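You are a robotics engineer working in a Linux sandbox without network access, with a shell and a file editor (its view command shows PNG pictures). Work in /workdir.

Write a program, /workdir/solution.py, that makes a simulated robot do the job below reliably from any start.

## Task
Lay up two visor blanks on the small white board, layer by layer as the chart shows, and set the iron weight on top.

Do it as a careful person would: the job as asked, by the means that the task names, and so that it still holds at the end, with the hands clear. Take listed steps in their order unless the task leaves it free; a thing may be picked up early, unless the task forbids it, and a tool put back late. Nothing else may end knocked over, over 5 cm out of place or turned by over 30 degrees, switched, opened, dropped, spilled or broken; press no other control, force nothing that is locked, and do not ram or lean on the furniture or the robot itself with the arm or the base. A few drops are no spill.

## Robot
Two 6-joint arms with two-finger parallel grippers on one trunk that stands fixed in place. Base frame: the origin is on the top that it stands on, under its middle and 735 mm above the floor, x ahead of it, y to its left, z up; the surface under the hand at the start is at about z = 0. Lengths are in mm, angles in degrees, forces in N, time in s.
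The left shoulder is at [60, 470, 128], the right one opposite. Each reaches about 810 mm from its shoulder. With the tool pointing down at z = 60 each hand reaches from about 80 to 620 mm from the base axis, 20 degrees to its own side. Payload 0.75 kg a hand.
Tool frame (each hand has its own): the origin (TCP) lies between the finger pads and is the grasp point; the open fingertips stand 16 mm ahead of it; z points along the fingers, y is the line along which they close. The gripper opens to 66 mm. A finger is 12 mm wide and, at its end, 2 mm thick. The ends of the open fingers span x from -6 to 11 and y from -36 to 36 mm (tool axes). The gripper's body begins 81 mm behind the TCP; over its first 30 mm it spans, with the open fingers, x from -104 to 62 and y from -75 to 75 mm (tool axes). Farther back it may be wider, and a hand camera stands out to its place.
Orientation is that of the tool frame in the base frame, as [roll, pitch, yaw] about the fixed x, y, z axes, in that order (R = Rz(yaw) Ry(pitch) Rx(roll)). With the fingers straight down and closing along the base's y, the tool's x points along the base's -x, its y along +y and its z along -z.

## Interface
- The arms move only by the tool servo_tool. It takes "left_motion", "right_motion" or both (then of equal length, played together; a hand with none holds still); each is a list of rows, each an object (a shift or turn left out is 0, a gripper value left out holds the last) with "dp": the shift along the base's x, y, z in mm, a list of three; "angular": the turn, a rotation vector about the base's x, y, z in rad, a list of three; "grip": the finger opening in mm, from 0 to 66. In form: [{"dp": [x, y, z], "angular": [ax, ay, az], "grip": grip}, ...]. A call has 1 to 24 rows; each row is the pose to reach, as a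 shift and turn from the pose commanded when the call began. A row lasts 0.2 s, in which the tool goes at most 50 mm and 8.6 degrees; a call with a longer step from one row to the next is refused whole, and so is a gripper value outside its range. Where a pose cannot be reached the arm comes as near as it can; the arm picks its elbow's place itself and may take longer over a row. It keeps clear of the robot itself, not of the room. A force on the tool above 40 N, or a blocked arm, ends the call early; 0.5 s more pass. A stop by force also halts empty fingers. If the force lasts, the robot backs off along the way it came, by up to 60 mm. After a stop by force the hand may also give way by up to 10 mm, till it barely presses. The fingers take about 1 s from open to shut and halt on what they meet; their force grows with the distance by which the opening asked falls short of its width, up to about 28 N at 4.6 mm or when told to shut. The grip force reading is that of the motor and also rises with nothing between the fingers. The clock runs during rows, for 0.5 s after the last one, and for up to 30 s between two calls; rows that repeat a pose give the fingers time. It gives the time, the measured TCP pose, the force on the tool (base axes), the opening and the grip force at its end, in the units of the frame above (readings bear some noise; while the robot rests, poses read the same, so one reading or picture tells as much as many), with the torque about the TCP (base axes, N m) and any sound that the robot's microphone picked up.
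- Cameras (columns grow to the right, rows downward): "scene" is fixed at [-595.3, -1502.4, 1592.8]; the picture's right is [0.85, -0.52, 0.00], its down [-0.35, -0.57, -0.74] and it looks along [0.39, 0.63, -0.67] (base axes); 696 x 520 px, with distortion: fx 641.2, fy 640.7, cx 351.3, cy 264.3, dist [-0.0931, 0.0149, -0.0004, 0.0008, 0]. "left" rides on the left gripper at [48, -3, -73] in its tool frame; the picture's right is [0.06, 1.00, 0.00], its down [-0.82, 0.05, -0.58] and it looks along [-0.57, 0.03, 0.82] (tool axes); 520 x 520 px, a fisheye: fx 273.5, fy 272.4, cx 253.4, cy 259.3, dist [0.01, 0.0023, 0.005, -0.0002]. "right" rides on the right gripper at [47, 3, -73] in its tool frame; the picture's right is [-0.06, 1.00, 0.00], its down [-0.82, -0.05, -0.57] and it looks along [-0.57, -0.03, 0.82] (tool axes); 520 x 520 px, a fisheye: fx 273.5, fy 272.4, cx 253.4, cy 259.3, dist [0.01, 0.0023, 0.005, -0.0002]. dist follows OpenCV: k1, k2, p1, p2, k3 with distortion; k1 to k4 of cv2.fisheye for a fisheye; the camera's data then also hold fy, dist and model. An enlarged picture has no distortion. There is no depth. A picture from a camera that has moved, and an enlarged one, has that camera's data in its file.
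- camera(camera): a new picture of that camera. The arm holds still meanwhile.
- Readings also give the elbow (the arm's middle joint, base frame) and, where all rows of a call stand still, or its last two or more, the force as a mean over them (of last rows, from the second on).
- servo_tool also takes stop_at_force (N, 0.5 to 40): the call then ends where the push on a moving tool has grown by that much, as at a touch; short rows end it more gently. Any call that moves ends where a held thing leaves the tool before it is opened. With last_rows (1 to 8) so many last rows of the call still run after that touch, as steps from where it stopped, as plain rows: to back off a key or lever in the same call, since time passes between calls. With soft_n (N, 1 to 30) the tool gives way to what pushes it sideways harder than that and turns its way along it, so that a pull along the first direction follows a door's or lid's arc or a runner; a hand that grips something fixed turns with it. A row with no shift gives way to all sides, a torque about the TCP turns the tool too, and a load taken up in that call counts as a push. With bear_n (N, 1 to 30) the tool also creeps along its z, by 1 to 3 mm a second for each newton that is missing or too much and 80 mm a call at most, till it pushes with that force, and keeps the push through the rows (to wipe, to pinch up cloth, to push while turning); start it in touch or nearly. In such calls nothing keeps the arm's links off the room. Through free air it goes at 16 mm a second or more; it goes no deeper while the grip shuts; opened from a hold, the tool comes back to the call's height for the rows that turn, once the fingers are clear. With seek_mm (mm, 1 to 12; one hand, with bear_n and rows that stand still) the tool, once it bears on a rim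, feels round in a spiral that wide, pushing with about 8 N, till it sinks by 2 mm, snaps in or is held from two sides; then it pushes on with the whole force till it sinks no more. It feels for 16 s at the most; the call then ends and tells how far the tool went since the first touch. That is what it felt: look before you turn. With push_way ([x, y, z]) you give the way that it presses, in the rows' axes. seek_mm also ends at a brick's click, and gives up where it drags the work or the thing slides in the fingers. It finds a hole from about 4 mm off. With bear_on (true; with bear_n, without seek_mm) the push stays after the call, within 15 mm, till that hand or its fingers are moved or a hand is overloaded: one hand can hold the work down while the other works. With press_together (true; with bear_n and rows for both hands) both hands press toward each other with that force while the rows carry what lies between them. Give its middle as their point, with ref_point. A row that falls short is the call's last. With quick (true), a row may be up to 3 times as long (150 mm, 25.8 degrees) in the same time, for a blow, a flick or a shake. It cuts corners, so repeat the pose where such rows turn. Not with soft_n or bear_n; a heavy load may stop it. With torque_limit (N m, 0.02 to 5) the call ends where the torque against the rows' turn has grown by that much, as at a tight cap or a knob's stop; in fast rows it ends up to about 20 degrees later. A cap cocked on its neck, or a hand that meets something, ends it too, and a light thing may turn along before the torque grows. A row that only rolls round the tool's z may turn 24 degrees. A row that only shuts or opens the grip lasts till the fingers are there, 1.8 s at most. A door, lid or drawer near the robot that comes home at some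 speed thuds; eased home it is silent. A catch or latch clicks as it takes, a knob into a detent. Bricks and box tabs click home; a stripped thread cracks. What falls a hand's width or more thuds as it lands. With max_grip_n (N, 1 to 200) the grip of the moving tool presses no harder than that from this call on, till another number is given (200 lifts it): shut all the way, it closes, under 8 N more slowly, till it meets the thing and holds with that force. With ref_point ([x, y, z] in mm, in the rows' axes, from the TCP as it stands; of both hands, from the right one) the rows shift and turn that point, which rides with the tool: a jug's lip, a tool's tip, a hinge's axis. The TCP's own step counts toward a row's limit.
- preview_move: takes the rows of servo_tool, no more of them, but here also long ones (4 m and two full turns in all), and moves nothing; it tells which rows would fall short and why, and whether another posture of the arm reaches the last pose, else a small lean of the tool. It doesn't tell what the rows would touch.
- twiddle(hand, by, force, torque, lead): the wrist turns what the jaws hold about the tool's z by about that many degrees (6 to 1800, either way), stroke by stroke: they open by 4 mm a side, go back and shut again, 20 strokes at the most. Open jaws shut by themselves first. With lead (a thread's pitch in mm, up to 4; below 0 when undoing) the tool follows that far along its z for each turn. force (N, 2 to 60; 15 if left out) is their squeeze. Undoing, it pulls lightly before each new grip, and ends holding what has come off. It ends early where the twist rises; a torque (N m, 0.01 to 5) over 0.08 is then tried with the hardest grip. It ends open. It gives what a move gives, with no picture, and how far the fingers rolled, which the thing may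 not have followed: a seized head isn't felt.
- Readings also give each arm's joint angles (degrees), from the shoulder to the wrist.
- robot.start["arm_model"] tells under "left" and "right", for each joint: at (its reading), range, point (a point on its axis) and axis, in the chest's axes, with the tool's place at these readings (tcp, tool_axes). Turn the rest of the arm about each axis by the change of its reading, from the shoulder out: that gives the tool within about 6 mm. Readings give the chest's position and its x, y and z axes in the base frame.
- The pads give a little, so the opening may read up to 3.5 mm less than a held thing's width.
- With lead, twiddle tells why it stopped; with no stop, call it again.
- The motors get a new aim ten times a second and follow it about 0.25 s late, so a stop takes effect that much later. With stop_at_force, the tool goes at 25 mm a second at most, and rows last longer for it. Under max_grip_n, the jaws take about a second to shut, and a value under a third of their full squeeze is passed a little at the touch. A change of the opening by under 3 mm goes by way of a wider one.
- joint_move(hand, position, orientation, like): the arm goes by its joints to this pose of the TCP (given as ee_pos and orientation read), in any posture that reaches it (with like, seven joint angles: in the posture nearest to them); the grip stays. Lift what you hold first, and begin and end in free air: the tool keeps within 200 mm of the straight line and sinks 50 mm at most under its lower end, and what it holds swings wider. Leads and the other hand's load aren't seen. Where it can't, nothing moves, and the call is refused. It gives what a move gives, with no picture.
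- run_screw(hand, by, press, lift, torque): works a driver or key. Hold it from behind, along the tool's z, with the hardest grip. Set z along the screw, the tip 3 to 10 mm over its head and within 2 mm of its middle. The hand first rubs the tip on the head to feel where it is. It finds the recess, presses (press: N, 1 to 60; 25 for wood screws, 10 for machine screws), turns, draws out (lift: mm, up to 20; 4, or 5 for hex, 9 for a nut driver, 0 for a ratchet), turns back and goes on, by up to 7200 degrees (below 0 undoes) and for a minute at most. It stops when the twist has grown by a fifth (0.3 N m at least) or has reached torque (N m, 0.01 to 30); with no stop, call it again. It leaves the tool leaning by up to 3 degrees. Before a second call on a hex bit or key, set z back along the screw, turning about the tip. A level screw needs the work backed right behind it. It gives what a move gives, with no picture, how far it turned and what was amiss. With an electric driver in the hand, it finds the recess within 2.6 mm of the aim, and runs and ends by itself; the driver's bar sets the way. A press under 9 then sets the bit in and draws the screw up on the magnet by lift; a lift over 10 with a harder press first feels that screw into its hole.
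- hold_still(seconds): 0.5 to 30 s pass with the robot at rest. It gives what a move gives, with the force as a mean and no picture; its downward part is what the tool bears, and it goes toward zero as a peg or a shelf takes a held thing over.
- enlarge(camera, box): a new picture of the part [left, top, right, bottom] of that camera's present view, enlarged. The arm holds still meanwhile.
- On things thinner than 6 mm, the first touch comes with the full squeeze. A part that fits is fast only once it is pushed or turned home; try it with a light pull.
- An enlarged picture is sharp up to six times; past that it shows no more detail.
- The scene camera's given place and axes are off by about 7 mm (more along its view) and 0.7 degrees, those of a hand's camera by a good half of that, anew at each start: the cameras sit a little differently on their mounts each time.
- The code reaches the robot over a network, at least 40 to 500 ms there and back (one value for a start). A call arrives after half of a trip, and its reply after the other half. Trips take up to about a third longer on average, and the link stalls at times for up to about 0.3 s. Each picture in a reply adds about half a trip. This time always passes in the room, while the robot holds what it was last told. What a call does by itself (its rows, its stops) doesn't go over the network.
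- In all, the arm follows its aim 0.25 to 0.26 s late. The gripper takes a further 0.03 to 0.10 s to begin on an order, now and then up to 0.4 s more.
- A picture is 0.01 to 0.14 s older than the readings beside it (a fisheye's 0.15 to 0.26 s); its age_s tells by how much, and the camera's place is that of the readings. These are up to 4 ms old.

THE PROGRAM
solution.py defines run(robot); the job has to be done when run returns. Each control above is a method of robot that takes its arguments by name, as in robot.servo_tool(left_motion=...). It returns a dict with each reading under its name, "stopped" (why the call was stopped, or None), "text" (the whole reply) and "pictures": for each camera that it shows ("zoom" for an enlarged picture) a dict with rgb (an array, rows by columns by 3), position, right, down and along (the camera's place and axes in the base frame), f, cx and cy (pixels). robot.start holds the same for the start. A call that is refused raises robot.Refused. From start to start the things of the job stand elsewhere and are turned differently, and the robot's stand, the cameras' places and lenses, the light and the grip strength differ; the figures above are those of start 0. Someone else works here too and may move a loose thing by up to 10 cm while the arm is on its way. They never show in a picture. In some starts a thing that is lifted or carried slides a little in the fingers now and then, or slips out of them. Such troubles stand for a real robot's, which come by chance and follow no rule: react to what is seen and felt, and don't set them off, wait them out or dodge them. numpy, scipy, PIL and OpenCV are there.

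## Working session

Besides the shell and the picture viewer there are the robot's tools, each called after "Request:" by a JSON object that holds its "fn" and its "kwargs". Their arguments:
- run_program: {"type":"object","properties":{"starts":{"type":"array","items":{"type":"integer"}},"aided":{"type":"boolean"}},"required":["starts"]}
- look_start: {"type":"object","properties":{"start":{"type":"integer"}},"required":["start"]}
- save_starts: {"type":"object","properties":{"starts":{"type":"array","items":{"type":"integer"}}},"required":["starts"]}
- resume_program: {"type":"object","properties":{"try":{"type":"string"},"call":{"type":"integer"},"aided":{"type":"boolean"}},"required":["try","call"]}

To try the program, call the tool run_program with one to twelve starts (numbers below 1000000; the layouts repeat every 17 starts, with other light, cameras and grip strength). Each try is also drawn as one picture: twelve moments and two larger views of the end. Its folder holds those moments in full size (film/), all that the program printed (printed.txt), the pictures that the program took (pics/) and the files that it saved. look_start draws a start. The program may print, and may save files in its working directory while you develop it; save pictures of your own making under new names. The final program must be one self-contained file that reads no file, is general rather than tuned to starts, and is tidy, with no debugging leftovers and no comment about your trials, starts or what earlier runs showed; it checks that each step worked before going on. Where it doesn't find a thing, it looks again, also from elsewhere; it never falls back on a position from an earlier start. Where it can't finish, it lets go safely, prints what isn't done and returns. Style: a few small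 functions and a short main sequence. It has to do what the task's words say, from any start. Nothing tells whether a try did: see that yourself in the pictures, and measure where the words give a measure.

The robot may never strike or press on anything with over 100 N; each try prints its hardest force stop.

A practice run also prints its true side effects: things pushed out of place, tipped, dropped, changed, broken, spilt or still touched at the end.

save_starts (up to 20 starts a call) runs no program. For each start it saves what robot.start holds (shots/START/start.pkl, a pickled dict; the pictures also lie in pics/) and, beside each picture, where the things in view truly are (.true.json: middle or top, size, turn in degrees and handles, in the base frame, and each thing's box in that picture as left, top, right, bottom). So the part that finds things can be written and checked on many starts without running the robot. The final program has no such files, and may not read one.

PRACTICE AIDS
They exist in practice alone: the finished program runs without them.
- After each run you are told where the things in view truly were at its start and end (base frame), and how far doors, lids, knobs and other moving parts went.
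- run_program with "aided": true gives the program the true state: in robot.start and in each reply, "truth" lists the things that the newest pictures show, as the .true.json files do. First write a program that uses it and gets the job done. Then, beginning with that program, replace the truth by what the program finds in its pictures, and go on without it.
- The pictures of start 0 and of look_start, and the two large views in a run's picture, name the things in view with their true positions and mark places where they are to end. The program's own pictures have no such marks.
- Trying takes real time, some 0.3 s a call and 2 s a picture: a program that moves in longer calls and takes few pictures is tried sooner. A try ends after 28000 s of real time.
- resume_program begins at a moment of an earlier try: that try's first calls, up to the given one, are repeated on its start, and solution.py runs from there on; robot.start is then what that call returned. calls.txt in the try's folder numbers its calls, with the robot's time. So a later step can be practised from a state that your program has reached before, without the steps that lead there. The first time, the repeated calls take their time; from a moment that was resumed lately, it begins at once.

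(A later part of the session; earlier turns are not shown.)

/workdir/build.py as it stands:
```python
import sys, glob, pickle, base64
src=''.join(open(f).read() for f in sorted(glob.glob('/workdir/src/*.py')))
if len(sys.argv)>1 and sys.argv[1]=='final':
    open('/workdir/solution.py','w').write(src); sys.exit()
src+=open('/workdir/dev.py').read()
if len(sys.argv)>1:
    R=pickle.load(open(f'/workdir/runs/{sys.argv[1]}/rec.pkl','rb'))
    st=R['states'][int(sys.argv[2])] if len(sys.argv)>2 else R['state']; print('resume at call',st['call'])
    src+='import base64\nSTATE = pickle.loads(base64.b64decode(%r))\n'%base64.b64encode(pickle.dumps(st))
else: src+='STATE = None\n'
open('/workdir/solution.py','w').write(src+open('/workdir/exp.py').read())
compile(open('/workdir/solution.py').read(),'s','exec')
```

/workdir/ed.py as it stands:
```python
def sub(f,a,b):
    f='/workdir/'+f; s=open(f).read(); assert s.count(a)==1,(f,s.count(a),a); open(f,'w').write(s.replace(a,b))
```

```bash
cd /workdir && cat src/50_plan.py; cat dev.py exp_full.py sm.py
```

```text
# ---------------------------------------------------------------- planning

SHOVE = 2                                       # how far a sheet slides on as it is let go
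SLEW = 0.05                                     # how far it turns in the fingers, for each mm that they are off its middle
PINCH = 22                                      # the opening with which they go round its edge
# where a sheet is pinched: cost, x, y, skew; it turns in the fingers unless they point roughly at its middle
PINCHES = [(0, 0, 41, 0), (8, 62, 42, 55), (10, 62, 42, 45), (14, 0, 43, 15), (14, 62, 42, 65), (18, 20, 41, 0), (18, 20, 43, 15),
           (25, 62, 42, 35)]
# where the other things are gripped: x and z of the fingertips, the way in which the hand may lean, the opening
HANDLES = {"fibre pad": (0, 1, 0, OPEN), "blue plate": (90, 6, 90, 30), "red plate": (58, 11, 90, 36), "iron weight": (0, 24, 0, 56)}


class Grip:
    """A way to hold a thing: the fingertips' place on it, the way they lean, and the hand's spin, in its frame."""

    def __init__(self, cost, tip, way, spin, leans, width):
        self.cost, self.tip, self.way, self.spin, self.leans, self.width = cost, tip, way, spin, leans, width

    def turned(self, angle):
        """The same grip once the thing has turned about the fingertips."""
        return Grip(self.cost, self.tip, self.way - angle, self.spin - angle, self.leans, self.width)

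    def pose(self, frame, lean, ahead=0.0, up=0.0, opened=0.0):
        """The tool pose; with the fingers opened, it is the lower one that is at the place."""
        attitude = tipped(self.way, lean) @ downward(self.spin)
        lower = shift(-3, np.sign(attitude[2, 1]) * opened / 2, -16)
        return frame @ shift(*self.tip) @ shift(*turn("z", self.way)[:2, 0] * ahead, up) @ attitude @ lower


@functools.cache
def grips(kind):
    """All ways to hold this kind of thing, the handiest first."""
    if kind == "sheath":                        # by its raised edge, on the +y side of its frame, or by a corner of that edge
        found = [Grip(cost, (-x * end, y, 2), skew * end - 90, skew * end + flip, (45, 38, 52), PINCH)
                 for cost, x, y, skew in PINCHES for end in (1, -1)[:1 + (cost > 0)] for flip in (0, 180)]
    else:
        x, z, way, width = HANDLES[kind]
        soft = kind == "fibre pad"              # it may also be held near an end, and be laid down with less lean
        found = [Grip(abs(lean) / 2 + 2 * abs(off), (x + off, 0, z + abs(lean) / 10), way, way + flip, (lean, lean / 2)[:1 + soft], width)
                 for lean in (0, 10, -10, 20, -20, 30, -30, 40, -40) for flip in (0, 180) for off in (0, 24)[:1 + soft]]
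    return sorted(found, key=lambda grip: grip.cost)


def overhang(grip):
    """How far a pinched sheet reaches beyond the fingertips, and by what angle it droops below their line."""
    free = np.max((KINDS["sheath"][2][0].corners - grip.tip[:2]) @ turn("z", grip.way)[:2, 0])
    return free, (free / 31) ** 2


def lid(grip, lean):
    """Steps (ahead, up) that raise a sheet like a lid about its free edge, and then into the air."""
    free, droop = overhang(grip)
    hang = np.radians(min(droop + 90 - lean, 72))
    return [(free * (1 - np.cos(angle)), free * np.sin(angle) + extra)
            for angle, extra in ((16 / free, 0), (0.4 * hang, 0), (0.7 * hang, 0), (hang, 0), (hang, 40))]


def pick_path(kind, grip, frame, lean):
    """The poses for taking a thing: above it, close to it, round it, and up."""
    if kind == "sheath":
        steps = [(-17, 55, OPEN), (-17, 14, OPEN), (-17, 0, PINCH), (0, 0, PINCH), (1.5, 5, PINCH), (2, 11, PINCH)] + lid(grip, lean)[1:]
        return [grip.pose(frame, lean, *step) for step in steps]
    return [grip.pose(frame, lean, up=up) for up in (80, 28, 0, 80)]


def place_path(kind, grip, frame, lean):
    """The poses for laying it down: from above to its place, and away."""
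    if kind == "sheath":
        steps = lid(grip, lean)[::-1] + [(1, 14, 16), (-24, 6, 16), (-34, 70, 16)]
        return [grip.turned(-SLEW * grip.tip[0]).pose(frame, lean, ahead - SHOVE, *rest) for ahead, *rest in steps]
    return [grip.pose(frame, lean, up=up) for up in (60, 15, 0, 80)]


def pick_frames(thing):
    if thing.kind == "sheath":
        return [shift(z=-thing.place[2]) @ thing.frame @ turn("z", 0 if thing.pose[2, 1] > 0 else 180)]
    return alike(thing.kind, thing.pose)


def alike(kind, frame):
    """The frames in which a thing lies just the same."""
    return [frame @ turn("z", angle) for angle in range(0, 360, 30 if kind == "iron weight" else 180)]


def best_end(arm, path, kind, grip, frames):
    """The cheapest frame and lean for one end of a move, with their cost."""
    choices = [(arm.rate(path(kind, grip, frame, lean), grip.width, True) + abs(lean - grip.leans[0]) / 2, frame, lean)
               for frame in frames for lean in grip.leans]
    return min(choices, key=lambda choice: choice[0])


def plan(arms, things, goal):
    """The cheapest way to bring one of these things to the goal: arm, thing, grip, and frame and lean to pick it."""
    lowest, best = np.inf, None
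    for grip, thing, arm in itertools.product(grips(things[0].kind), things, arms):
        cost = grip.cost + 10 * arm.failed.count(grip)
        if cost < lowest:
            with set_aside(thing, arm.room):
                more, frame, lean = best_end(arm, pick_path, thing.kind, grip, pick_frames(thing))
                if cost + more < lowest:
                    cost += more + best_end(arm, place_path, thing.kind, grip, alike(thing.kind, goal))[0]
                    if cost < lowest:
                        lowest, best = cost, (arm, thing, grip, frame, lean)
    plan.cost = lowest
    return best


@contextlib.contextmanager
def set_aside(thing, room):
    """For a while the thing does not count as an obstacle."""
    room.remove(thing)
    try:
        yield
    finally:
        room.append(thing)


# the chart, from the bottom up: kind, place along the board, turn on it, and the height above it at which to let go
LAYERS = [("sheath", 0, 0, 0), ("fibre pad", -33, 90, 8), ("fibre pad", 33, 90, 8), ("sheath", 0, 0, 16), ("blue plate", 0, 0, 22),
          ("sheath", 0, 0, 22), ("fibre pad", -33, 90, 30), ("fibre pad", 33, 90, 30), ("sheath", 0, 0, 38), ("red plate", 0, 0, 45),
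          ("iron weight", 0, 0, 44)]


def goal_of(board, layer):
    _, along, angle, height = layer
    return board.frame @ shift(along, 0, board.parts[0].high + height) @ turn("z", angle)


def free_places(things, room):
    """Pairs of a sheet and a place on its batten from which another one has been taken."""
    return [(sheet, batten.pose) for sheet in things for batten in room
            if (sheet.kind, batten.kind) == ("sheath", "batten") and abs(apply(inverse(sheet.frame), batten.place)[1]) < 25
            and all(norm(other.place - batten.place) > 100 for other in room if other.kind == "sheath")]


def sticks_out(sheet, frame, half):
    """How far a sheet's edge lies behind where it belongs, at the worse of the two open fingertips."""
    own = inverse(frame) @ sheet.pose
    angle = np.radians(wrap(heading(own[:, 0]), 90))
    return half / np.cos(angle) - half - own[0, 3] + max((tip - own[1, 3]) * np.tan(angle) for tip in (-OPEN / 2, OPEN / 2))


def plan_push(arms, sheet, goal, ground=None):
    """How to push a sheet in from the side on which it sticks out most: arm, sheet, poses, opening and the sheet's way."""
    sides = [(goal @ turn("z", side), 50 if side % 180 else 70) for side in range(0, 360, 90)]
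    if ground == "blue plate":                  # at the sheet's ends the plate's tabs are in the way
        sides = sides[1::2]
    frame, half = max(sides, key=lambda side: sticks_out(sheet, *side))
    short = sticks_out(sheet, frame, half)
    steps = ((-short - 8, 70), (-short - 8, 15), (-short - 8, 0), (0, 0), (-10, 3), (-10, 70))
    lowest, best = np.inf, None
    with set_aside(sheet, arms[0].room):
        for arm, spin, lean, width in itertools.product(arms, (0, 180), (0, 15, -15, 30), (OPEN, 28)[:1 if ground else 2]):
            path = [Grip(0, (-half - 6, 0, -4 * (ground == "fibre pad")), 0, spin, (), width).pose(frame, lean, *step) for step in steps]
            cost = arm.rate([shift(z=12) @ pose for pose in path], width, True) + abs(lean) + width / 4
            if cost < lowest:
                lowest, best = cost, (arm, sheet, path, width, frame[:3, 0] * short)
    plan_push.cost = lowest
    return best


# ======== development harness ========
import pickle, time, traceback
np.set_printoptions(precision=1, suppress=True, linewidth=200)
_out = []
def log(*a):
    if not _out: _out.append(open('dev.txt', 'w'))
    _out[0].write(' '.join(str(x) for x in a) + '\n'); _out[0].flush()
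class Recorder:
    def __init__(s, robot):
        s.robot, s.start, s.Refused, s.calls, s.truth = robot, robot.start, robot.Refused, [], robot.start.get('truth')
    def __getattr__(s, name):
        def call(**kw):
            rep = getattr(s.robot, name)(**kw)
            small = dict(rep, pictures={k: {a: b for a, b in p.items() if a != 'rgb'} for k, p in (rep.get('pictures') or {}).items()})
            s.calls.append(dict(name=name, kw=kw, rep=small, aims=[a.aim.copy() for a in s.__dict__.get('arms', [])]))
            if rep.get('truth'): s.truth = rep['truth']
            if rep.get('stopped') or 'out of reach' in rep['text'] or 'leant' in rep['text']: log('   !! call', len(s.calls), rep.get('stopped'), rep['text'][:130].split(chr(10))[0])
            return rep
        return call
    def save(s, **more):
        pickle.dump(dict(start=s.start, calls=s.calls, **more), open('rec.pkl', 'wb'))
NAMES={'white board':'small white board','sheath':'sheath piece','fibre pad':'fibre pad','blue plate':'blue parting plate','red plate':'red press plate','iron weight':'iron weight','chart':'layer chart'}
def true_things(truth):
    out=[]
    for t in truth:
        k={v:k for k,v in NAMES.items()}.get(t['name'])
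        if k is None: continue
        if k in('sheath','fibre pad'):
            C=np.array(t.get('own_corners',t['corners'])); c=C.mean(0)
            a=(C[1]-C[0]+C[2]-C[3])/2; b=(C[2]-C[1]+C[3]-C[0])/2
            if norm(a)<norm(b): a,b=b,a
            a/=norm(a); n=np.cross(a,b); n*=np.sign(n[2])/norm(n)
            P=shift(*(c-n*(1 if k=='sheath' else 3))); P[:3,:3]=np.c_[a,np.cross(n,a),n]
        elif k=='chart': P=shift(*t['centre'][:2])@turn('z',t['yaw'])@shift(0,-96)@turn('x',63.2)
        else: P=shift(*t['centre'][:2],t['foot_top_z'][0])@turn('z',t['yaw'])
        out.append(Thing(k,P))
    return out
def compare(things, truth):
    T = true_things(truth); out = []
    for t in things:
        c = [u for u in T if u.kind == t.kind]
        if c:
            u = min(c, key=lambda u: norm(u.place - t.place))
            out.append('%s %s %.1f' % (t.kind[:6], t.place - u.place, wrap(t.yaw - u.yaw, 180)))
    return ' | '.join(out)
def setup(robot):
    arms, room = set_up(robot); robot.arms = arms
    return arms, room
def freeze(arms, room, **more):
    return dict(arms=[{k: v for k, v in a.__dict__.items() if k not in ('robot', 'room', 'other', 'failed')} for a in arms], room=[(t.kind, t.pose) for t in room], laid=[t.laid for t in room], **more)
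def thaw(robot, state):
    room = [Thing(k, p) for k, p in state['room']]; arms = [Arm.__new__(Arm) for _ in range(2)]
    for a, d, o in zip(arms, state['arms'], arms[::-1]): a.__dict__.update(d, robot=robot, room=room, other=o, failed=[])
    for t, l in zip(room, state.get('laid', [])): t.laid = l
    if not any(t.kind == 'batten' for t in room): room += [Thing('batten', pick_frames(t)[0]) for t in room if t.kind == 'sheath']
    robot.arms = arms
    return arms, room
def zoom(robot, view, P, half=50):
    u, v = np.clip(view.project(np.array([P], float))[0], half, 520 - half)
    return robot.enlarge(camera=view.arm.side, box=[int(u - half), int(v - half), int(u + half), int(v + half)])
def show(robot, name='sheath', near=None):
    for t in robot.truth:
        if name in t['name'] and (near is None or norm(np.subtract(t['centre'][:2], near[:2])) < 110):
            log('   TRUTH', t['name'], t['centre'])
print = log
def note(tag, arm):
    robot = arm.robot; rep = [c for c in robot.calls if c['name'] == 'servo_tool'][-1]['rep']
    log('  ', tag, len(robot.calls), 'tip', apply(arm.pose, [3, 0, 16]), 'w', arm.width, rep.get(arm.side + '_wrist_force'), rep.get(arm.side + '_grip_force'), '')
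def note_fit(view, thing, fitted, share):
    robot = view.arm.robot; d = inverse(thing.pose) @ fitted.pose
    log('   fit', len(robot.calls), thing.kind, '%.2f' % share, 'moved', d[:2, 3], '%.1f' % heading(d[:, 0]), 'err', compare([fitted], robot.truth or []))
def note_plan(arm, thing, grip, frame, lean):
    if isinstance(grip, list): log('PUSH', arm.side, thing.place, frame, lean)
    else: log('TAKE', thing.kind, arm.side, thing.place, grip.tip, grip.way, grip.spin, lean)
def note_goal(arm, thing, goal):
    d = inverse(goal) @ thing.pose
    log('   SEEN', d[:3, 3], '%.1f' % wrap(heading(d[:, 0]), 180), 'TRUE', off_goal(arm.robot, thing.kind, goal) if arm.robot.truth else '')
def off_goal(robot, kind, goal):
    c = [u for u in true_things(robot.truth) if u.kind == kind]
    if not c: return 'unseen'
    u = min(c, key=lambda u: norm((u.place - goal[:3, 3]) * [1, 1, 8])); d = inverse(goal) @ u.pose
    return 'off goal %s yaw %.1f tilt %.1f' % (d[:3, 3], wrap(heading(d[:, 0]), 180), np.degrees(np.arccos(d[2, 2])))
def in_hand(arm, kind='sheath'):
    u = min((t for t in arm.robot.truth if t['name'] == NAMES[kind]), key=lambda t: norm(t['centre'] - arm.pose[:3, 3]))
    return str(apply(inverse(arm.pose), u['own_corners'] if 'own_corners' in u else [u['centre']]).round().tolist())
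def bite(arm):
    arm.look()
    u = min((t for t in arm.robot.truth if t['name'] == NAMES['sheath']), key=lambda t: norm(t['centre'] - apply(arm.pose, [0, 0, 60])))
    C = apply(inverse(arm.pose), u['own_corners']); out = []
    for x in (-2, 3, 8):
        P = [a + (b - a) * (x - a[0]) / (b[0] - a[0]) for a, b in zip(C, np.roll(C, 1, 0)) if (a[0] - x) * (b[0] - x) < 0]
        out.append(16 - min(p[2] for p in P) if P else np.nan)
    return '%s c%s' % (np.round(out), u['centre'])
def note_still(view, thing, n, clear):
    log('   still', len(view.arm.robot.calls), thing.kind, n, clear)
def note_turn(view, fitted, frame, share):
    log('   turn', len(view.arm.robot.calls), '%.0f' % wrap(fitted.yaw - heading(frame[:, 0])), '%.2f' % share)
def run(robot):
    robot = Recorder(robot); states = []; base = STATE['call'] if STATE else 0
    try:
        if STATE: arms, room = thaw(robot, STATE)
        else:
            arms, room = setup(robot)
            for arm in arms: arm.wake()
            survey(arms, room); log(len(robot.calls), compare(room, robot.start.get('truth') or []))
        board = [t for t in room if t.kind == 'white board'][0]
        for index in range((STATE or {}).get('index', 0), len(LAYERS)):
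            states.append(freeze(arms, room, call=base + len(robot.calls), index=index))
            log("LAYER", index); lay(arms, board, LAYERS[index])
        for arm in arms: arm.park()
        log('DONE')
    except Exception:
        log(traceback.format_exc())
    robot.save(states=states)
# short summary of runs: sm.py PREFIX
import sys,glob,re
for d in sorted(g for p in sys.argv[1:] for g in glob.glob(f'/workdir/runs/{p}*')):
    print('==',d.split('/')[-1]); line=''
    for l in open(d+'/dev.txt'):
        l=re.sub(r'\s+',' ',l.strip()).replace('[ ','[').replace(' ]',']'); w=l.split(' ')
        if w[0]=='LAYER': print(line); line=w[1]+':'
        elif w[0]=='TAKE': line+=' T'+re.search(r' (l|r)(eft|ight) ',l).group(1).upper()
        elif w[0]=='PUSH': line+=' PUSH'
        elif w[0]=='up': line+=' w'+re.search(r' w (\S+)',l).group(1)
        elif w[0]=='still': line+=' (%s/%s)'%tuple(w[-2:])
        elif w[0]=='turn': line+=' a'+w[2]
        elif w[0]=='fit': line+=' f'+re.search(r' (\d\.\d\d) moved',l).group(1).lstrip('0')
        elif w[0]=='SEEN':
            m=re.match(r'SEEN \[(\S+) (\S+) \S+\] (\S+) TRUE ?(?:off goal \[(\S+) (\S+) (\S+)\] yaw (\S+) tilt (\S+))?',l)
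            line+=' seen %.0f,%.0f/%.0f'%tuple(float(x) for x in m.groups()[:3])
            if m.group(4): line+=' true %.0f,%.0f,%.0f/%.0f t%.0f;'%tuple(float(x) for x in m.groups()[3:])
        elif w[0] in('under','down','shut','set','behind','pushed'): pass
        elif w[0]=='!!': line+=' !!'+w[2]
        elif w[0].isdigit() and '|' in l:
            e=[[float(x) for x in re.search(r'\[(.*)\]',p).group(1).split()] for p in l.split('|') if 'chart' not in p]
            line+='survey %s calls, worst xy %.1f'%(w[0],max(max(abs(x[0]),abs(x[1])) for x in e))
        else: line+='\n    '+l[:150]+'\n    '
    print(line)
```

```bash
cd /workdir && python3 -c "
from ed import sub
sub('src/60_do.py','return len(points) >= 0.5 * clear','return clear < 8 or len(points) >= 0.45 * clear')
" && cp exp_full.py exp.py && python3 build.py
```

```text
(no output)
```

Request:
{"fn": "run_program", "kwargs": {"starts": [21,22,11,12,14,15,16,1], "aided": true}}

```text
start 21: the program ran to its end; ended at 730 s after 268 calls; force stops 0; side effects: none; picture: runs/032_start21/film.png
truly, at the start (base frame, mm): sheath piece middle [255.0, 345.0, 7.0], its own corners [[305.0, 276.0, 12.0], [305.0, 415.0, 12.0], [207.0, 416.0, 1.0], [206.0, 274.0, 1.0]], 100% lying open; sheath piece middle [255.0, 515.0, 7.0], its own corners [[305.0, 445.0, 12.0], [304.0, 585.0, 12.0], [205.0, 585.0, 1.0], [204.0, 444.0, 1.0]], 100% lying open; sheath piece middle [395.0, 345.0, 7.0], its own corners [[445.0, 274.0, 12.0], [443.0, 414.0, 12.0], [346.0, 414.0, 1.0], [346.0, 275.0, 1.0]], 100% lying open; sheath piece middle [395.0, 515.0, 7.0], its own corners [[445.0, 445.0, 12.0], [444.0, 584.0, 12.0], [344.0, 586.0, 1.0], [344.0, 445.0, 1.0]], 100% lying open; fibre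 pad middle [430.0, 210.0, 7.0]; fibre pad middle [430.0, 115.0, 7.0]; fibre pad middle [430.0, 20.0, 7.0]; fibre pad middle [405.0, -76.0, 7.0]; blue parting plate middle [207.0, -114.0, 11.0], turned 127.0 degrees; red press plate middle [375.0, -328.0, 13.0], turned -9.0 degrees; iron weight middle [136.0, -344.0, 23.0], turned 1.0 degrees; small white board middle [246.0, 180.0, 8.0], turned 178.0 degrees; layer chart middle [600.0, 141.0, 133.0], turned -96.0 degrees
truly, at the end (base frame, mm): sheath piece middle [269.0, 102.0, 17.0], its own corners [[334.0, 48.0, 17.0], [300.0, 182.0, 17.0], [204.0, 159.0, 17.0], [238.0, 21.0, 17.0]], 100% lying open; sheath piece middle [255.0, 515.0, 7.0], its own corners [[305.0, 445.0, 12.0], [304.0, 585.0, 12.0], [205.0, 585.0, 1.0], [204.0, 444.0, 1.0]], 100% lying open; sheath piece middle [395.0, 345.0, 7.0], its own corners [[445.0, 274.0, 12.0], [443.0, 414.0, 12.0], [346.0, 414.0, 1.0], [346.0, 275.0, 1.0]], 100% lying open; sheath piece middle [395.0, 515.0, 7.0], its own corners [[445.0, 445.0, 12.0], [444.0, 584.0, 12.0], [344.0, 586.0, 1.0], [344.0, 445.0, 1.0]], 100% lying open; fibre pad middle [430.0, 210.0, 7.0]; fibre pad middle [434.0, 113.0, 6.0]; fibre pad middle [437.0, 14.0, 7.0]; fibre pad middle [405.0, -76.0, 7.0]; blue parting plate middle [207.0, -114.0, 11.0], turned 127.0 degrees; red press plate middle [375.0, -328.0, 13.0], turned -9.0 degrees; iron weight middle [136.0, -344.0, 23.0], turned 1.0 degrees; small white board middle [288.0, 94.0, 8.0], turned -172.0 degrees; layer chart middle [600.0, 141.0, 133.0], turned -96.0 degrees

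start 22: the program ran to its end; ended at 733 s after 342 calls; force stops 0; side effects: none; picture: runs/032_start22/film.png
truly, at the start (base frame, mm): sheath piece middle [255.0, 245.0, 7.0], its own corners [[305.0, 176.0, 12.0], [305.0, 315.0, 12.0], [207.0, 316.0, 1.0], [206.0, 174.0, 1.0]], 100% lying open; sheath piece middle [255.0, 415.0, 7.0], its own corners [[305.0, 345.0, 12.0], [304.0, 485.0, 12.0], [205.0, 485.0, 1.0], [204.0, 344.0, 1.0]], 100% lying open; sheath piece middle [395.0, 245.0, 7.0], its own corners [[445.0, 174.0, 12.0], [443.0, 315.0, 12.0], [346.0, 315.0, 1.0], [346.0, 175.0, 1.0]], 100% lying open; sheath piece middle [395.0, 415.0, 7.0], its own corners [[445.0, 345.0, 12.0], [444.0, 485.0, 12.0], [344.0, 486.0, 1.0], [344.0, 345.0, 1.0]], 100% lying open; fibre pad middle [430.0, 110.0, 7.0]; fibre pad middle [430.0, 15.0, 7.0]; fibre pad middle [430.0, -80.0, 7.0]; fibre pad middle [405.0, -176.0, 7.0]; blue parting plate middle [265.0, -186.0, 11.0], turned -102.0 degrees; red press plate middle [262.0, -453.0, 13.0], turned 91.0 degrees; iron weight middle [143.0, -336.0, 23.0], turned 93.0 degrees; small white board middle [227.0, 31.0, 8.0], turned -164.0 degrees; layer chart middle [593.0, 53.0, 133.0], turned -93.0 degrees
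truly, at the end (base frame, mm): sheath piece middle [230.0, 33.0, 26.0], its own corners [[278.0, 104.0, 26.0], [148.0, 57.0, 25.0], [180.0, -36.0, 26.0], [314.0, 11.0, 27.0]], 100% lying open; sheath piece middle [228.0, 33.0, 17.0], its own corners [[281.0, 100.0, 17.0], [147.0, 62.0, 17.0], [174.0, -34.0, 17.0], [310.0, 2.0, 17.0]], 100% lying open; sheath piece middle [224.0, 35.0, 42.0], its own corners [[279.0, 100.0, 42.0], [145.0, 64.0, 39.0], [169.0, -31.0, 42.0], [304.0, 5.0, 45.0]], 100% lying open; sheath piece middle [230.0, 27.0, 32.0], its own corners [[282.0, 96.0, 32.0], [149.0, 54.0, 32.0], [178.0, -43.0, 32.0], [312.0, -1.0, 33.0]], 100% lying open; fibre pad middle [256.0, 41.0, 37.0]; fibre pad middle [194.0, 20.0, 37.0]; fibre pad middle [255.0, 41.0, 22.0]; fibre pad middle [194.0, 21.0, 21.0]; blue parting plate middle [226.0, 32.0, 38.0], turned -164.0 degrees; red press plate middle [222.0, 31.0, 55.0], turned -164.0 degrees; iron weight middle [221.0, 32.0, 75.0], turned 54.0 degrees; small white board middle [227.0, 31.0, 8.0], turned -164.0 degrees

start 11: the program ran to its end; ended at 871 s after 361 calls; force stops 0; side effects: none; picture: runs/032_start11/film.png
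truly, at the start (base frame, mm): sheath piece middle [255.0, 245.0, 7.0], its own corners [[305.0, 176.0, 12.0], [305.0, 315.0, 12.0], [207.0, 316.0, 1.0], [206.0, 174.0, 1.0]], 100% lying open; sheath piece middle [255.0, 415.0, 7.0], its own corners [[305.0, 345.0, 12.0], [304.0, 485.0, 12.0], [205.0, 485.0, 1.0], [204.0, 344.0, 1.0]], 100% lying open; sheath piece middle [395.0, 245.0, 7.0], its own corners [[445.0, 174.0, 12.0], [443.0, 315.0, 12.0], [346.0, 315.0, 1.0], [346.0, 175.0, 1.0]], 100% lying open; sheath piece middle [395.0, 415.0, 7.0], its own corners [[445.0, 345.0, 12.0], [444.0, 485.0, 12.0], [344.0, 486.0, 1.0], [344.0, 345.0, 1.0]], 100% lying open; fibre pad middle [430.0, 110.0, 7.0]; fibre pad middle [430.0, 15.0, 7.0]; fibre pad middle [430.0, -80.0, 7.0]; fibre pad middle [405.0, -176.0, 7.0]; blue parting plate middle [194.0, -165.0, 11.0], turned 2.0 degrees; red press plate middle [417.0, -319.0, 13.0], turned 154.0 degrees; iron weight middle [197.0, -322.0, 23.0], turned 165.0 degrees; small white board middle [230.0, 36.0, 8.0], turned -101.0 degrees; layer chart middle [617.0, -32.0, 133.0], turned -90.0 degrees
truly, at the end (base frame, mm): sheath piece middle [228.0, 34.0, 32.0], its own corners [[261.0, -46.0, 35.0], [293.0, 91.0, 35.0], [196.0, 113.0, 30.0], [162.0, -23.0, 30.0]], 100% lying open; sheath piece middle [231.0, 40.0, 17.0], its own corners [[264.0, -41.0, 17.0], [294.0, 96.0, 17.0], [198.0, 118.0, 17.0], [168.0, -18.0, 17.0]], 100% lying open; sheath piece middle [222.0, 34.0, 42.0], its own corners [[259.0, -44.0, 45.0], [284.0, 93.0, 44.0], [185.0, 113.0, 38.0], [160.0, -24.0, 39.0]], 100% lying open; fibre pad middle [233.0, 69.0, 37.0]; fibre pad middle [224.0, 3.0, 37.0]; fibre pad middle [228.0, 3.0, 22.0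]; blue parting plate middle [229.0, 38.0, 38.0], turned -101.0 degrees; red press plate middle [227.0, 37.0, 55.0], turned 79.0 degrees; iron weight middle [226.0, 38.0, 75.0], turned 99.0 degrees; small white board middle [230.0, 36.0, 8.0], turned -101.0 degrees

start 12: the program ran to its end; ended at 899 s after 372 calls; force stops 0; side effects: none; picture: runs/032_start12/film.png
truly, at the start (base frame, mm): sheath piece middle [255.0, 245.0, 7.0], its own corners [[305.0, 176.0, 12.0], [305.0, 315.0, 12.0], [207.0, 316.0, 1.0], [206.0, 174.0, 1.0]], 100% lying open; sheath piece middle [255.0, 415.0, 7.0], its own corners [[305.0, 345.0, 12.0], [304.0, 485.0, 12.0], [205.0, 485.0, 1.0], [204.0, 344.0, 1.0]], 100% lying open; sheath piece middle [395.0, 245.0, 7.0], its own corners [[445.0, 174.0, 12.0], [443.0, 315.0, 12.0], [346.0, 315.0, 1.0], [346.0, 175.0, 1.0]], 100% lying open; sheath piece middle [395.0, 415.0, 7.0], its own corners [[445.0, 345.0, 12.0], [444.0, 485.0, 12.0], [344.0, 486.0, 1.0], [344.0, 345.0, 1.0]], 100% lying open; fibre pad middle [430.0, 110.0, 7.0]; fibre pad middle [430.0, 15.0, 7.0]; fibre pad middle [430.0, -80.0, 7.0]; fibre pad middle [405.0, -176.0, 7.0]; blue parting plate middle [94.0, -231.0, 11.0], turned -49.0 degrees; red press plate middle [515.0, -351.0, 13.0], turned -143.0 degrees; iron weight middle [315.0, -352.0, 23.0], turned 164.0 degrees; small white board middle [251.0, 58.0, 8.0], turned -88.0 degrees; layer chart middle [624.0, 59.0, 133.0], turned -89.0 degrees
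truly, at the end (base frame, mm): sheath piece middle [249.0, 60.0, 26.0], its own corners [[299.0, -10.0, 26.0], [299.0, 130.0, 26.0], [200.0, 131.0, 26.0], [197.0, -10.0, 26.0]], 100% lying open; sheath piece middle [250.0, 62.0, 42.0], its own corners [[295.0, -12.0, 41.0], [302.0, 128.0, 41.0], [205.0, 135.0, 43.0], [197.0, -4.0, 42.0]], 100% lying open; sheath piece middle [252.0, 56.0, 32.0], its own corners [[296.0, -18.0, 32.0], [308.0, 121.0, 32.0], [208.0, 132.0, 32.0], [195.0, -9.0, 32.0]], 100% lying open; fibre pad middle [251.0, 92.0, 37.0]; fibre pad middle [250.0, 24.0, 37.0]; blue parting plate middle [253.0, 59.0, 38.0], turned 91.0 degrees; red press plate middle [253.0, 56.0, 55.0], turned -88.0 degrees; iron weight middle [253.0, 57.0, 75.0], turned -106.0 degrees; small white board middle [251.0, 58.0, 8.0], turned -88.0 degrees

start 14: the program ran to its end; ended at 763 s after 356 calls; force stops 0; side effects: none; picture: runs/032_start14/film.png
truly, at the start (base frame, mm): sheath piece middle [255.0, 245.0, 7.0], its own corners [[305.0, 176.0, 12.0], [305.0, 315.0, 12.0], [207.0, 316.0, 1.0], [206.0, 174.0, 1.0]], 100% lying open; sheath piece middle [255.0, 415.0, 7.0], its own corners [[305.0, 345.0, 12.0], [304.0, 485.0, 12.0], [205.0, 485.0, 1.0], [204.0, 344.0, 1.0]], 100% lying open; sheath piece middle [395.0, 245.0, 7.0], its own corners [[445.0, 174.0, 12.0], [443.0, 315.0, 12.0], [346.0, 315.0, 1.0], [346.0, 175.0, 1.0]], 100% lying open; sheath piece middle [395.0, 415.0, 7.0], its own corners [[445.0, 345.0, 12.0], [444.0, 485.0, 12.0], [344.0, 486.0, 1.0], [344.0, 345.0, 1.0]], 100% lying open; fibre pad middle [430.0, 110.0, 7.0]; fibre pad middle [430.0, 15.0, 7.0]; fibre pad middle [430.0, -80.0, 7.0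]; fibre pad middle [405.0, -176.0, 7.0]; blue parting plate middle [171.0, -157.0, 11.0], turned 169.0 degrees; red press plate middle [385.0, -406.0, 13.0], turned 5.0 degrees; iron weight middle [196.0, -343.0, 23.0], turned 25.0 degrees; small white board middle [242.0, 53.0, 8.0], turned -81.0 degrees; layer chart middle [604.0, 105.0, 133.0], turned -96.0 degrees
truly, at the end (base frame, mm): sheath piece middle [244.0, 52.0, 42.0], its own corners [[304.0, -10.0, 38.0], [281.0, 128.0, 38.0], [184.0, 112.0, 45.0], [207.0, -25.0, 45.0]], 100% lying open; sheath piece middle [237.0, 53.0, 32.0], its own corners [[298.0, -8.0, 31.0], [276.0, 129.0, 30.0], [176.0, 115.0, 34.0], [198.0, -24.0, 34.0]], 100% lying open; fibre pad middle [237.0, 86.0, 37.0]; fibre pad middle [243.0, 21.0, 37.0]; blue parting plate middle [242.0, 53.0, 38.0], turned 99.0 degrees; red press plate middle [245.0, 52.0, 55.0], turned -82.0 degrees; iron weight middle [245.0, 55.0, 75.0], turned -50.0 degrees; small white board middle [242.0, 53.0, 8.0], turned -81.0 degrees

start 15: the program ran to its end; ended at 731 s after 321 calls; force stops 0; side effects: none; picture: runs/032_start15/film.png
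truly, at the start (base frame, mm): sheath piece middle [255.0, 245.0, 7.0], its own corners [[305.0, 176.0, 12.0], [305.0, 315.0, 12.0], [207.0, 316.0, 1.0], [206.0, 174.0, 1.0]], 100% lying open; sheath piece middle [255.0, 415.0, 7.0], its own corners [[305.0, 345.0, 12.0], [304.0, 485.0, 12.0], [205.0, 485.0, 1.0], [204.0, 344.0, 1.0]], 100% lying open; sheath piece middle [395.0, 245.0, 7.0], its own corners [[445.0, 174.0, 12.0], [443.0, 315.0, 12.0], [346.0, 315.0, 1.0], [346.0, 175.0, 1.0]], 100% lying open; sheath piece middle [395.0, 415.0, 7.0], its own corners [[445.0, 345.0, 12.0], [444.0, 485.0, 12.0], [344.0, 486.0, 1.0], [344.0, 345.0, 1.0]], 100% lying open; fibre pad middle [430.0, 110.0, 7.0]; fibre pad middle [430.0, 15.0, 7.0]; fibre pad middle [430.0, -80.0, 7.0]; fibre pad middle [405.0, -176.0, 7.0]; blue parting plate middle [122.0, -201.0, 11.0], turned 16.0 degrees; red press plate middle [429.0, -417.0, 13.0], turned -68.0 degrees; iron weight middle [153.0, -339.0, 23.0], turned 7.0 degrees; small white board middle [198.0, 12.0, 8.0], turned 28.0 degrees; layer chart middle [603.0, 85.0, 133.0], turned -82.0 degrees
truly, at the end (base frame, mm): sheath piece middle [197.0, 18.0, 17.0], its own corners [[232.0, 95.0, 17.0], [111.0, 27.0, 17.0], [158.0, -59.0, 17.0], [283.0, 9.0, 17.0]], 100% lying open; sheath piece middle [195.0, 20.0, 26.0], its own corners [[237.0, 94.0, 23.0], [110.0, 36.0, 23.0], [152.0, -54.0, 28.0], [281.0, 2.0, 28.0]], 100% lying open; sheath piece middle [195.0, 16.0, 42.0], its own corners [[235.0, 93.0, 37.0], [111.0, 27.0, 38.0], [157.0, -59.0, 46.0], [280.0, 6.0, 45.0]], 100% lying open; sheath piece middle [195.0, 11.0, 32.0], its own corners [[234.0, 88.0, 30.0], [111.0, 24.0, 30.0], [156.0, -66.0, 35.0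], [281.0, -2.0, 34.0]], 100% lying open; fibre pad middle [227.0, 27.0, 37.0]; fibre pad middle [167.0, -4.0, 37.0]; fibre pad middle [169.0, -6.0, 22.0]; fibre pad middle [227.0, 28.0, 22.0]; blue parting plate middle [196.0, 15.0, 38.0], turned -152.0 degrees; red press plate middle [195.0, 15.0, 55.0], turned 28.0 degrees; iron weight middle [197.0, 18.0, 75.0], turned 5.0 degrees; small white board middle [198.0, 12.0, 8.0], turned 28.0 degrees

start 16: the program ran to its end; ended at 925 s after 400 calls; force stops 0; side effects: none; picture: runs/032_start16/film.png
truly, at the start (base frame, mm): sheath piece middle [255.0, 245.0, 7.0], its own corners [[305.0, 176.0, 12.0], [305.0, 315.0, 12.0], [207.0, 316.0, 1.0], [206.0, 174.0, 1.0]], 100% lying open; sheath piece middle [255.0, 415.0, 7.0], its own corners [[305.0, 345.0, 12.0], [304.0, 485.0, 12.0], [205.0, 485.0, 1.0], [204.0, 344.0, 1.0]], 100% lying open; sheath piece middle [395.0, 245.0, 7.0], its own corners [[445.0, 174.0, 12.0], [443.0, 314.0, 12.0], [346.0, 314.0, 1.0], [346.0, 175.0, 1.0]], 100% lying open; sheath piece middle [395.0, 415.0, 7.0], its own corners [[445.0, 345.0, 12.0], [444.0, 484.0, 12.0], [344.0, 486.0, 1.0], [344.0, 345.0, 1.0]], 100% lying open; fibre pad middle [430.0, 110.0, 7.0]; fibre pad middle [430.0, 15.0, 7.0]; fibre pad middle [430.0, -80.0, 7.0]; fibre pad middle [405.0, -176.0, 7.0]; blue parting plate middle [72.0, -215.0, 11.0], turned -87.0 degrees; red press plate middle [393.0, -277.0, 13.0], turned -16.0 degrees; iron weight middle [212.0, -431.0, 23.0], turned -19.0 degrees; small white board middle [283.0, 34.0, 8.0], turned -84.0 degrees; layer chart middle [611.0, 118.0, 133.0], turned -92.0 degrees
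truly, at the end (base frame, mm): sheath piece middle [283.0, 37.0, 17.0], its own corners [[339.0, -26.0, 17.0], [327.0, 112.0, 17.0], [228.0, 104.0, 17.0], [240.0, -36.0, 17.0]], 100% lying open; sheath piece middle [280.0, 33.0, 33.0], its own corners [[336.0, -33.0, 27.0], [324.0, 107.0, 28.0], [225.0, 98.0, 38.0], [235.0, -42.0, 38.0]], 100% lying open; sheath piece middle [295.0, 35.0, 61.0], its own corners [[345.0, -33.0, 39.0], [333.0, 106.0, 38.0], [246.0, 101.0, 82.0], [257.0, -38.0, 84.0]], 98% lying open; sheath piece middle [285.0, 39.0, 39.0], its own corners [[337.0, -30.0, 33.0], [334.0, 109.0, 33.0], [234.0, 109.0, 45.0], [236.0, -33.0, 45.0]], 100% lying open; fibre pad middle [285.0, 69.0, 46.0]; fibre pad middle [296.0, 4.0, 46.0]; blue parting plate middle [289.0, 34.0, 44.0], turned 95.0 degrees; red press plate middle [366.0, 41.0, 37.0], turned -84.0 degrees; iron weight middle [468.0, 6.0, 23.0], turned -117.0 degrees; small white board middle [283.0, 34.0, 8.0], turned -84.0 degrees

start 1: the program ran to its end; ended at 736 s after 340 calls; force stops 0; side effects: none; picture: runs/032_start1/film.png
truly, at the start (base frame, mm): sheath piece middle [255.0, 245.0, 7.0], its own corners [[305.0, 176.0, 12.0], [305.0, 315.0, 12.0], [207.0, 316.0, 1.0], [206.0, 174.0, 1.0]], 100% lying open; sheath piece middle [255.0, 415.0, 7.0], its own corners [[305.0, 345.0, 12.0], [304.0, 485.0, 12.0], [205.0, 485.0, 1.0], [204.0, 344.0, 1.0]], 100% lying open; sheath piece middle [395.0, 245.0, 7.0], its own corners [[445.0, 174.0, 12.0], [443.0, 314.0, 12.0], [346.0, 314.0, 1.0], [346.0, 175.0, 1.0]], 100% lying open; sheath piece middle [395.0, 415.0, 7.0], its own corners [[445.0, 345.0, 12.0], [444.0, 484.0, 12.0], [344.0, 486.0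, 1.0], [344.0, 345.0, 1.0]], 100% lying open; fibre pad middle [430.0, 110.0, 7.0]; fibre pad middle [430.0, 15.0, 7.0]; fibre pad middle [430.0, -80.0, 7.0]; fibre pad middle [405.0, -176.0, 7.0]; blue parting plate middle [262.0, -197.0, 11.0], turned 61.0 degrees; red press plate middle [531.0, -367.0, 13.0], turned 26.0 degrees; iron weight middle [216.0, -367.0, 23.0], turned -131.0 degrees; small white board middle [241.0, 46.0, 8.0], turned -90.0 degrees; layer chart middle [600.0, 9.0, 133.0], turned -86.0 degrees
truly, at the end (base frame, mm): sheath piece middle [238.0, 51.0, 26.0], its own corners [[285.0, -20.0, 22.0], [291.0, 118.0, 24.0], [193.0, 124.0, 30.0], [185.0, -18.0, 29.0]], 100% lying open; sheath piece middle [239.0, 49.0, 33.0], its own corners [[289.0, -21.0, 28.0], [288.0, 119.0, 30.0], [189.0, 118.0, 37.0], [187.0, -22.0, 35.0]], 100% lying open; sheath piece middle [249.0, 47.0, 41.0], its own corners [[300.0, -23.0, 33.0], [297.0, 115.0, 38.0], [198.0, 117.0, 49.0], [199.0, -24.0, 45.0]], 100% lying open; fibre pad middle [242.0, 81.0, 38.0]; fibre pad middle [239.0, 12.0, 36.0]; blue parting plate middle [242.0, 44.0, 38.0], turned -90.0 degrees; red press plate middle [246.0, 36.0, 55.0], turned 90.0 degrees; iron weight middle [248.0, 42.0, 75.0], turned 170.0 degrees; small white board middle [241.0, 46.0, 8.0], turned -90.0 degrees
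```

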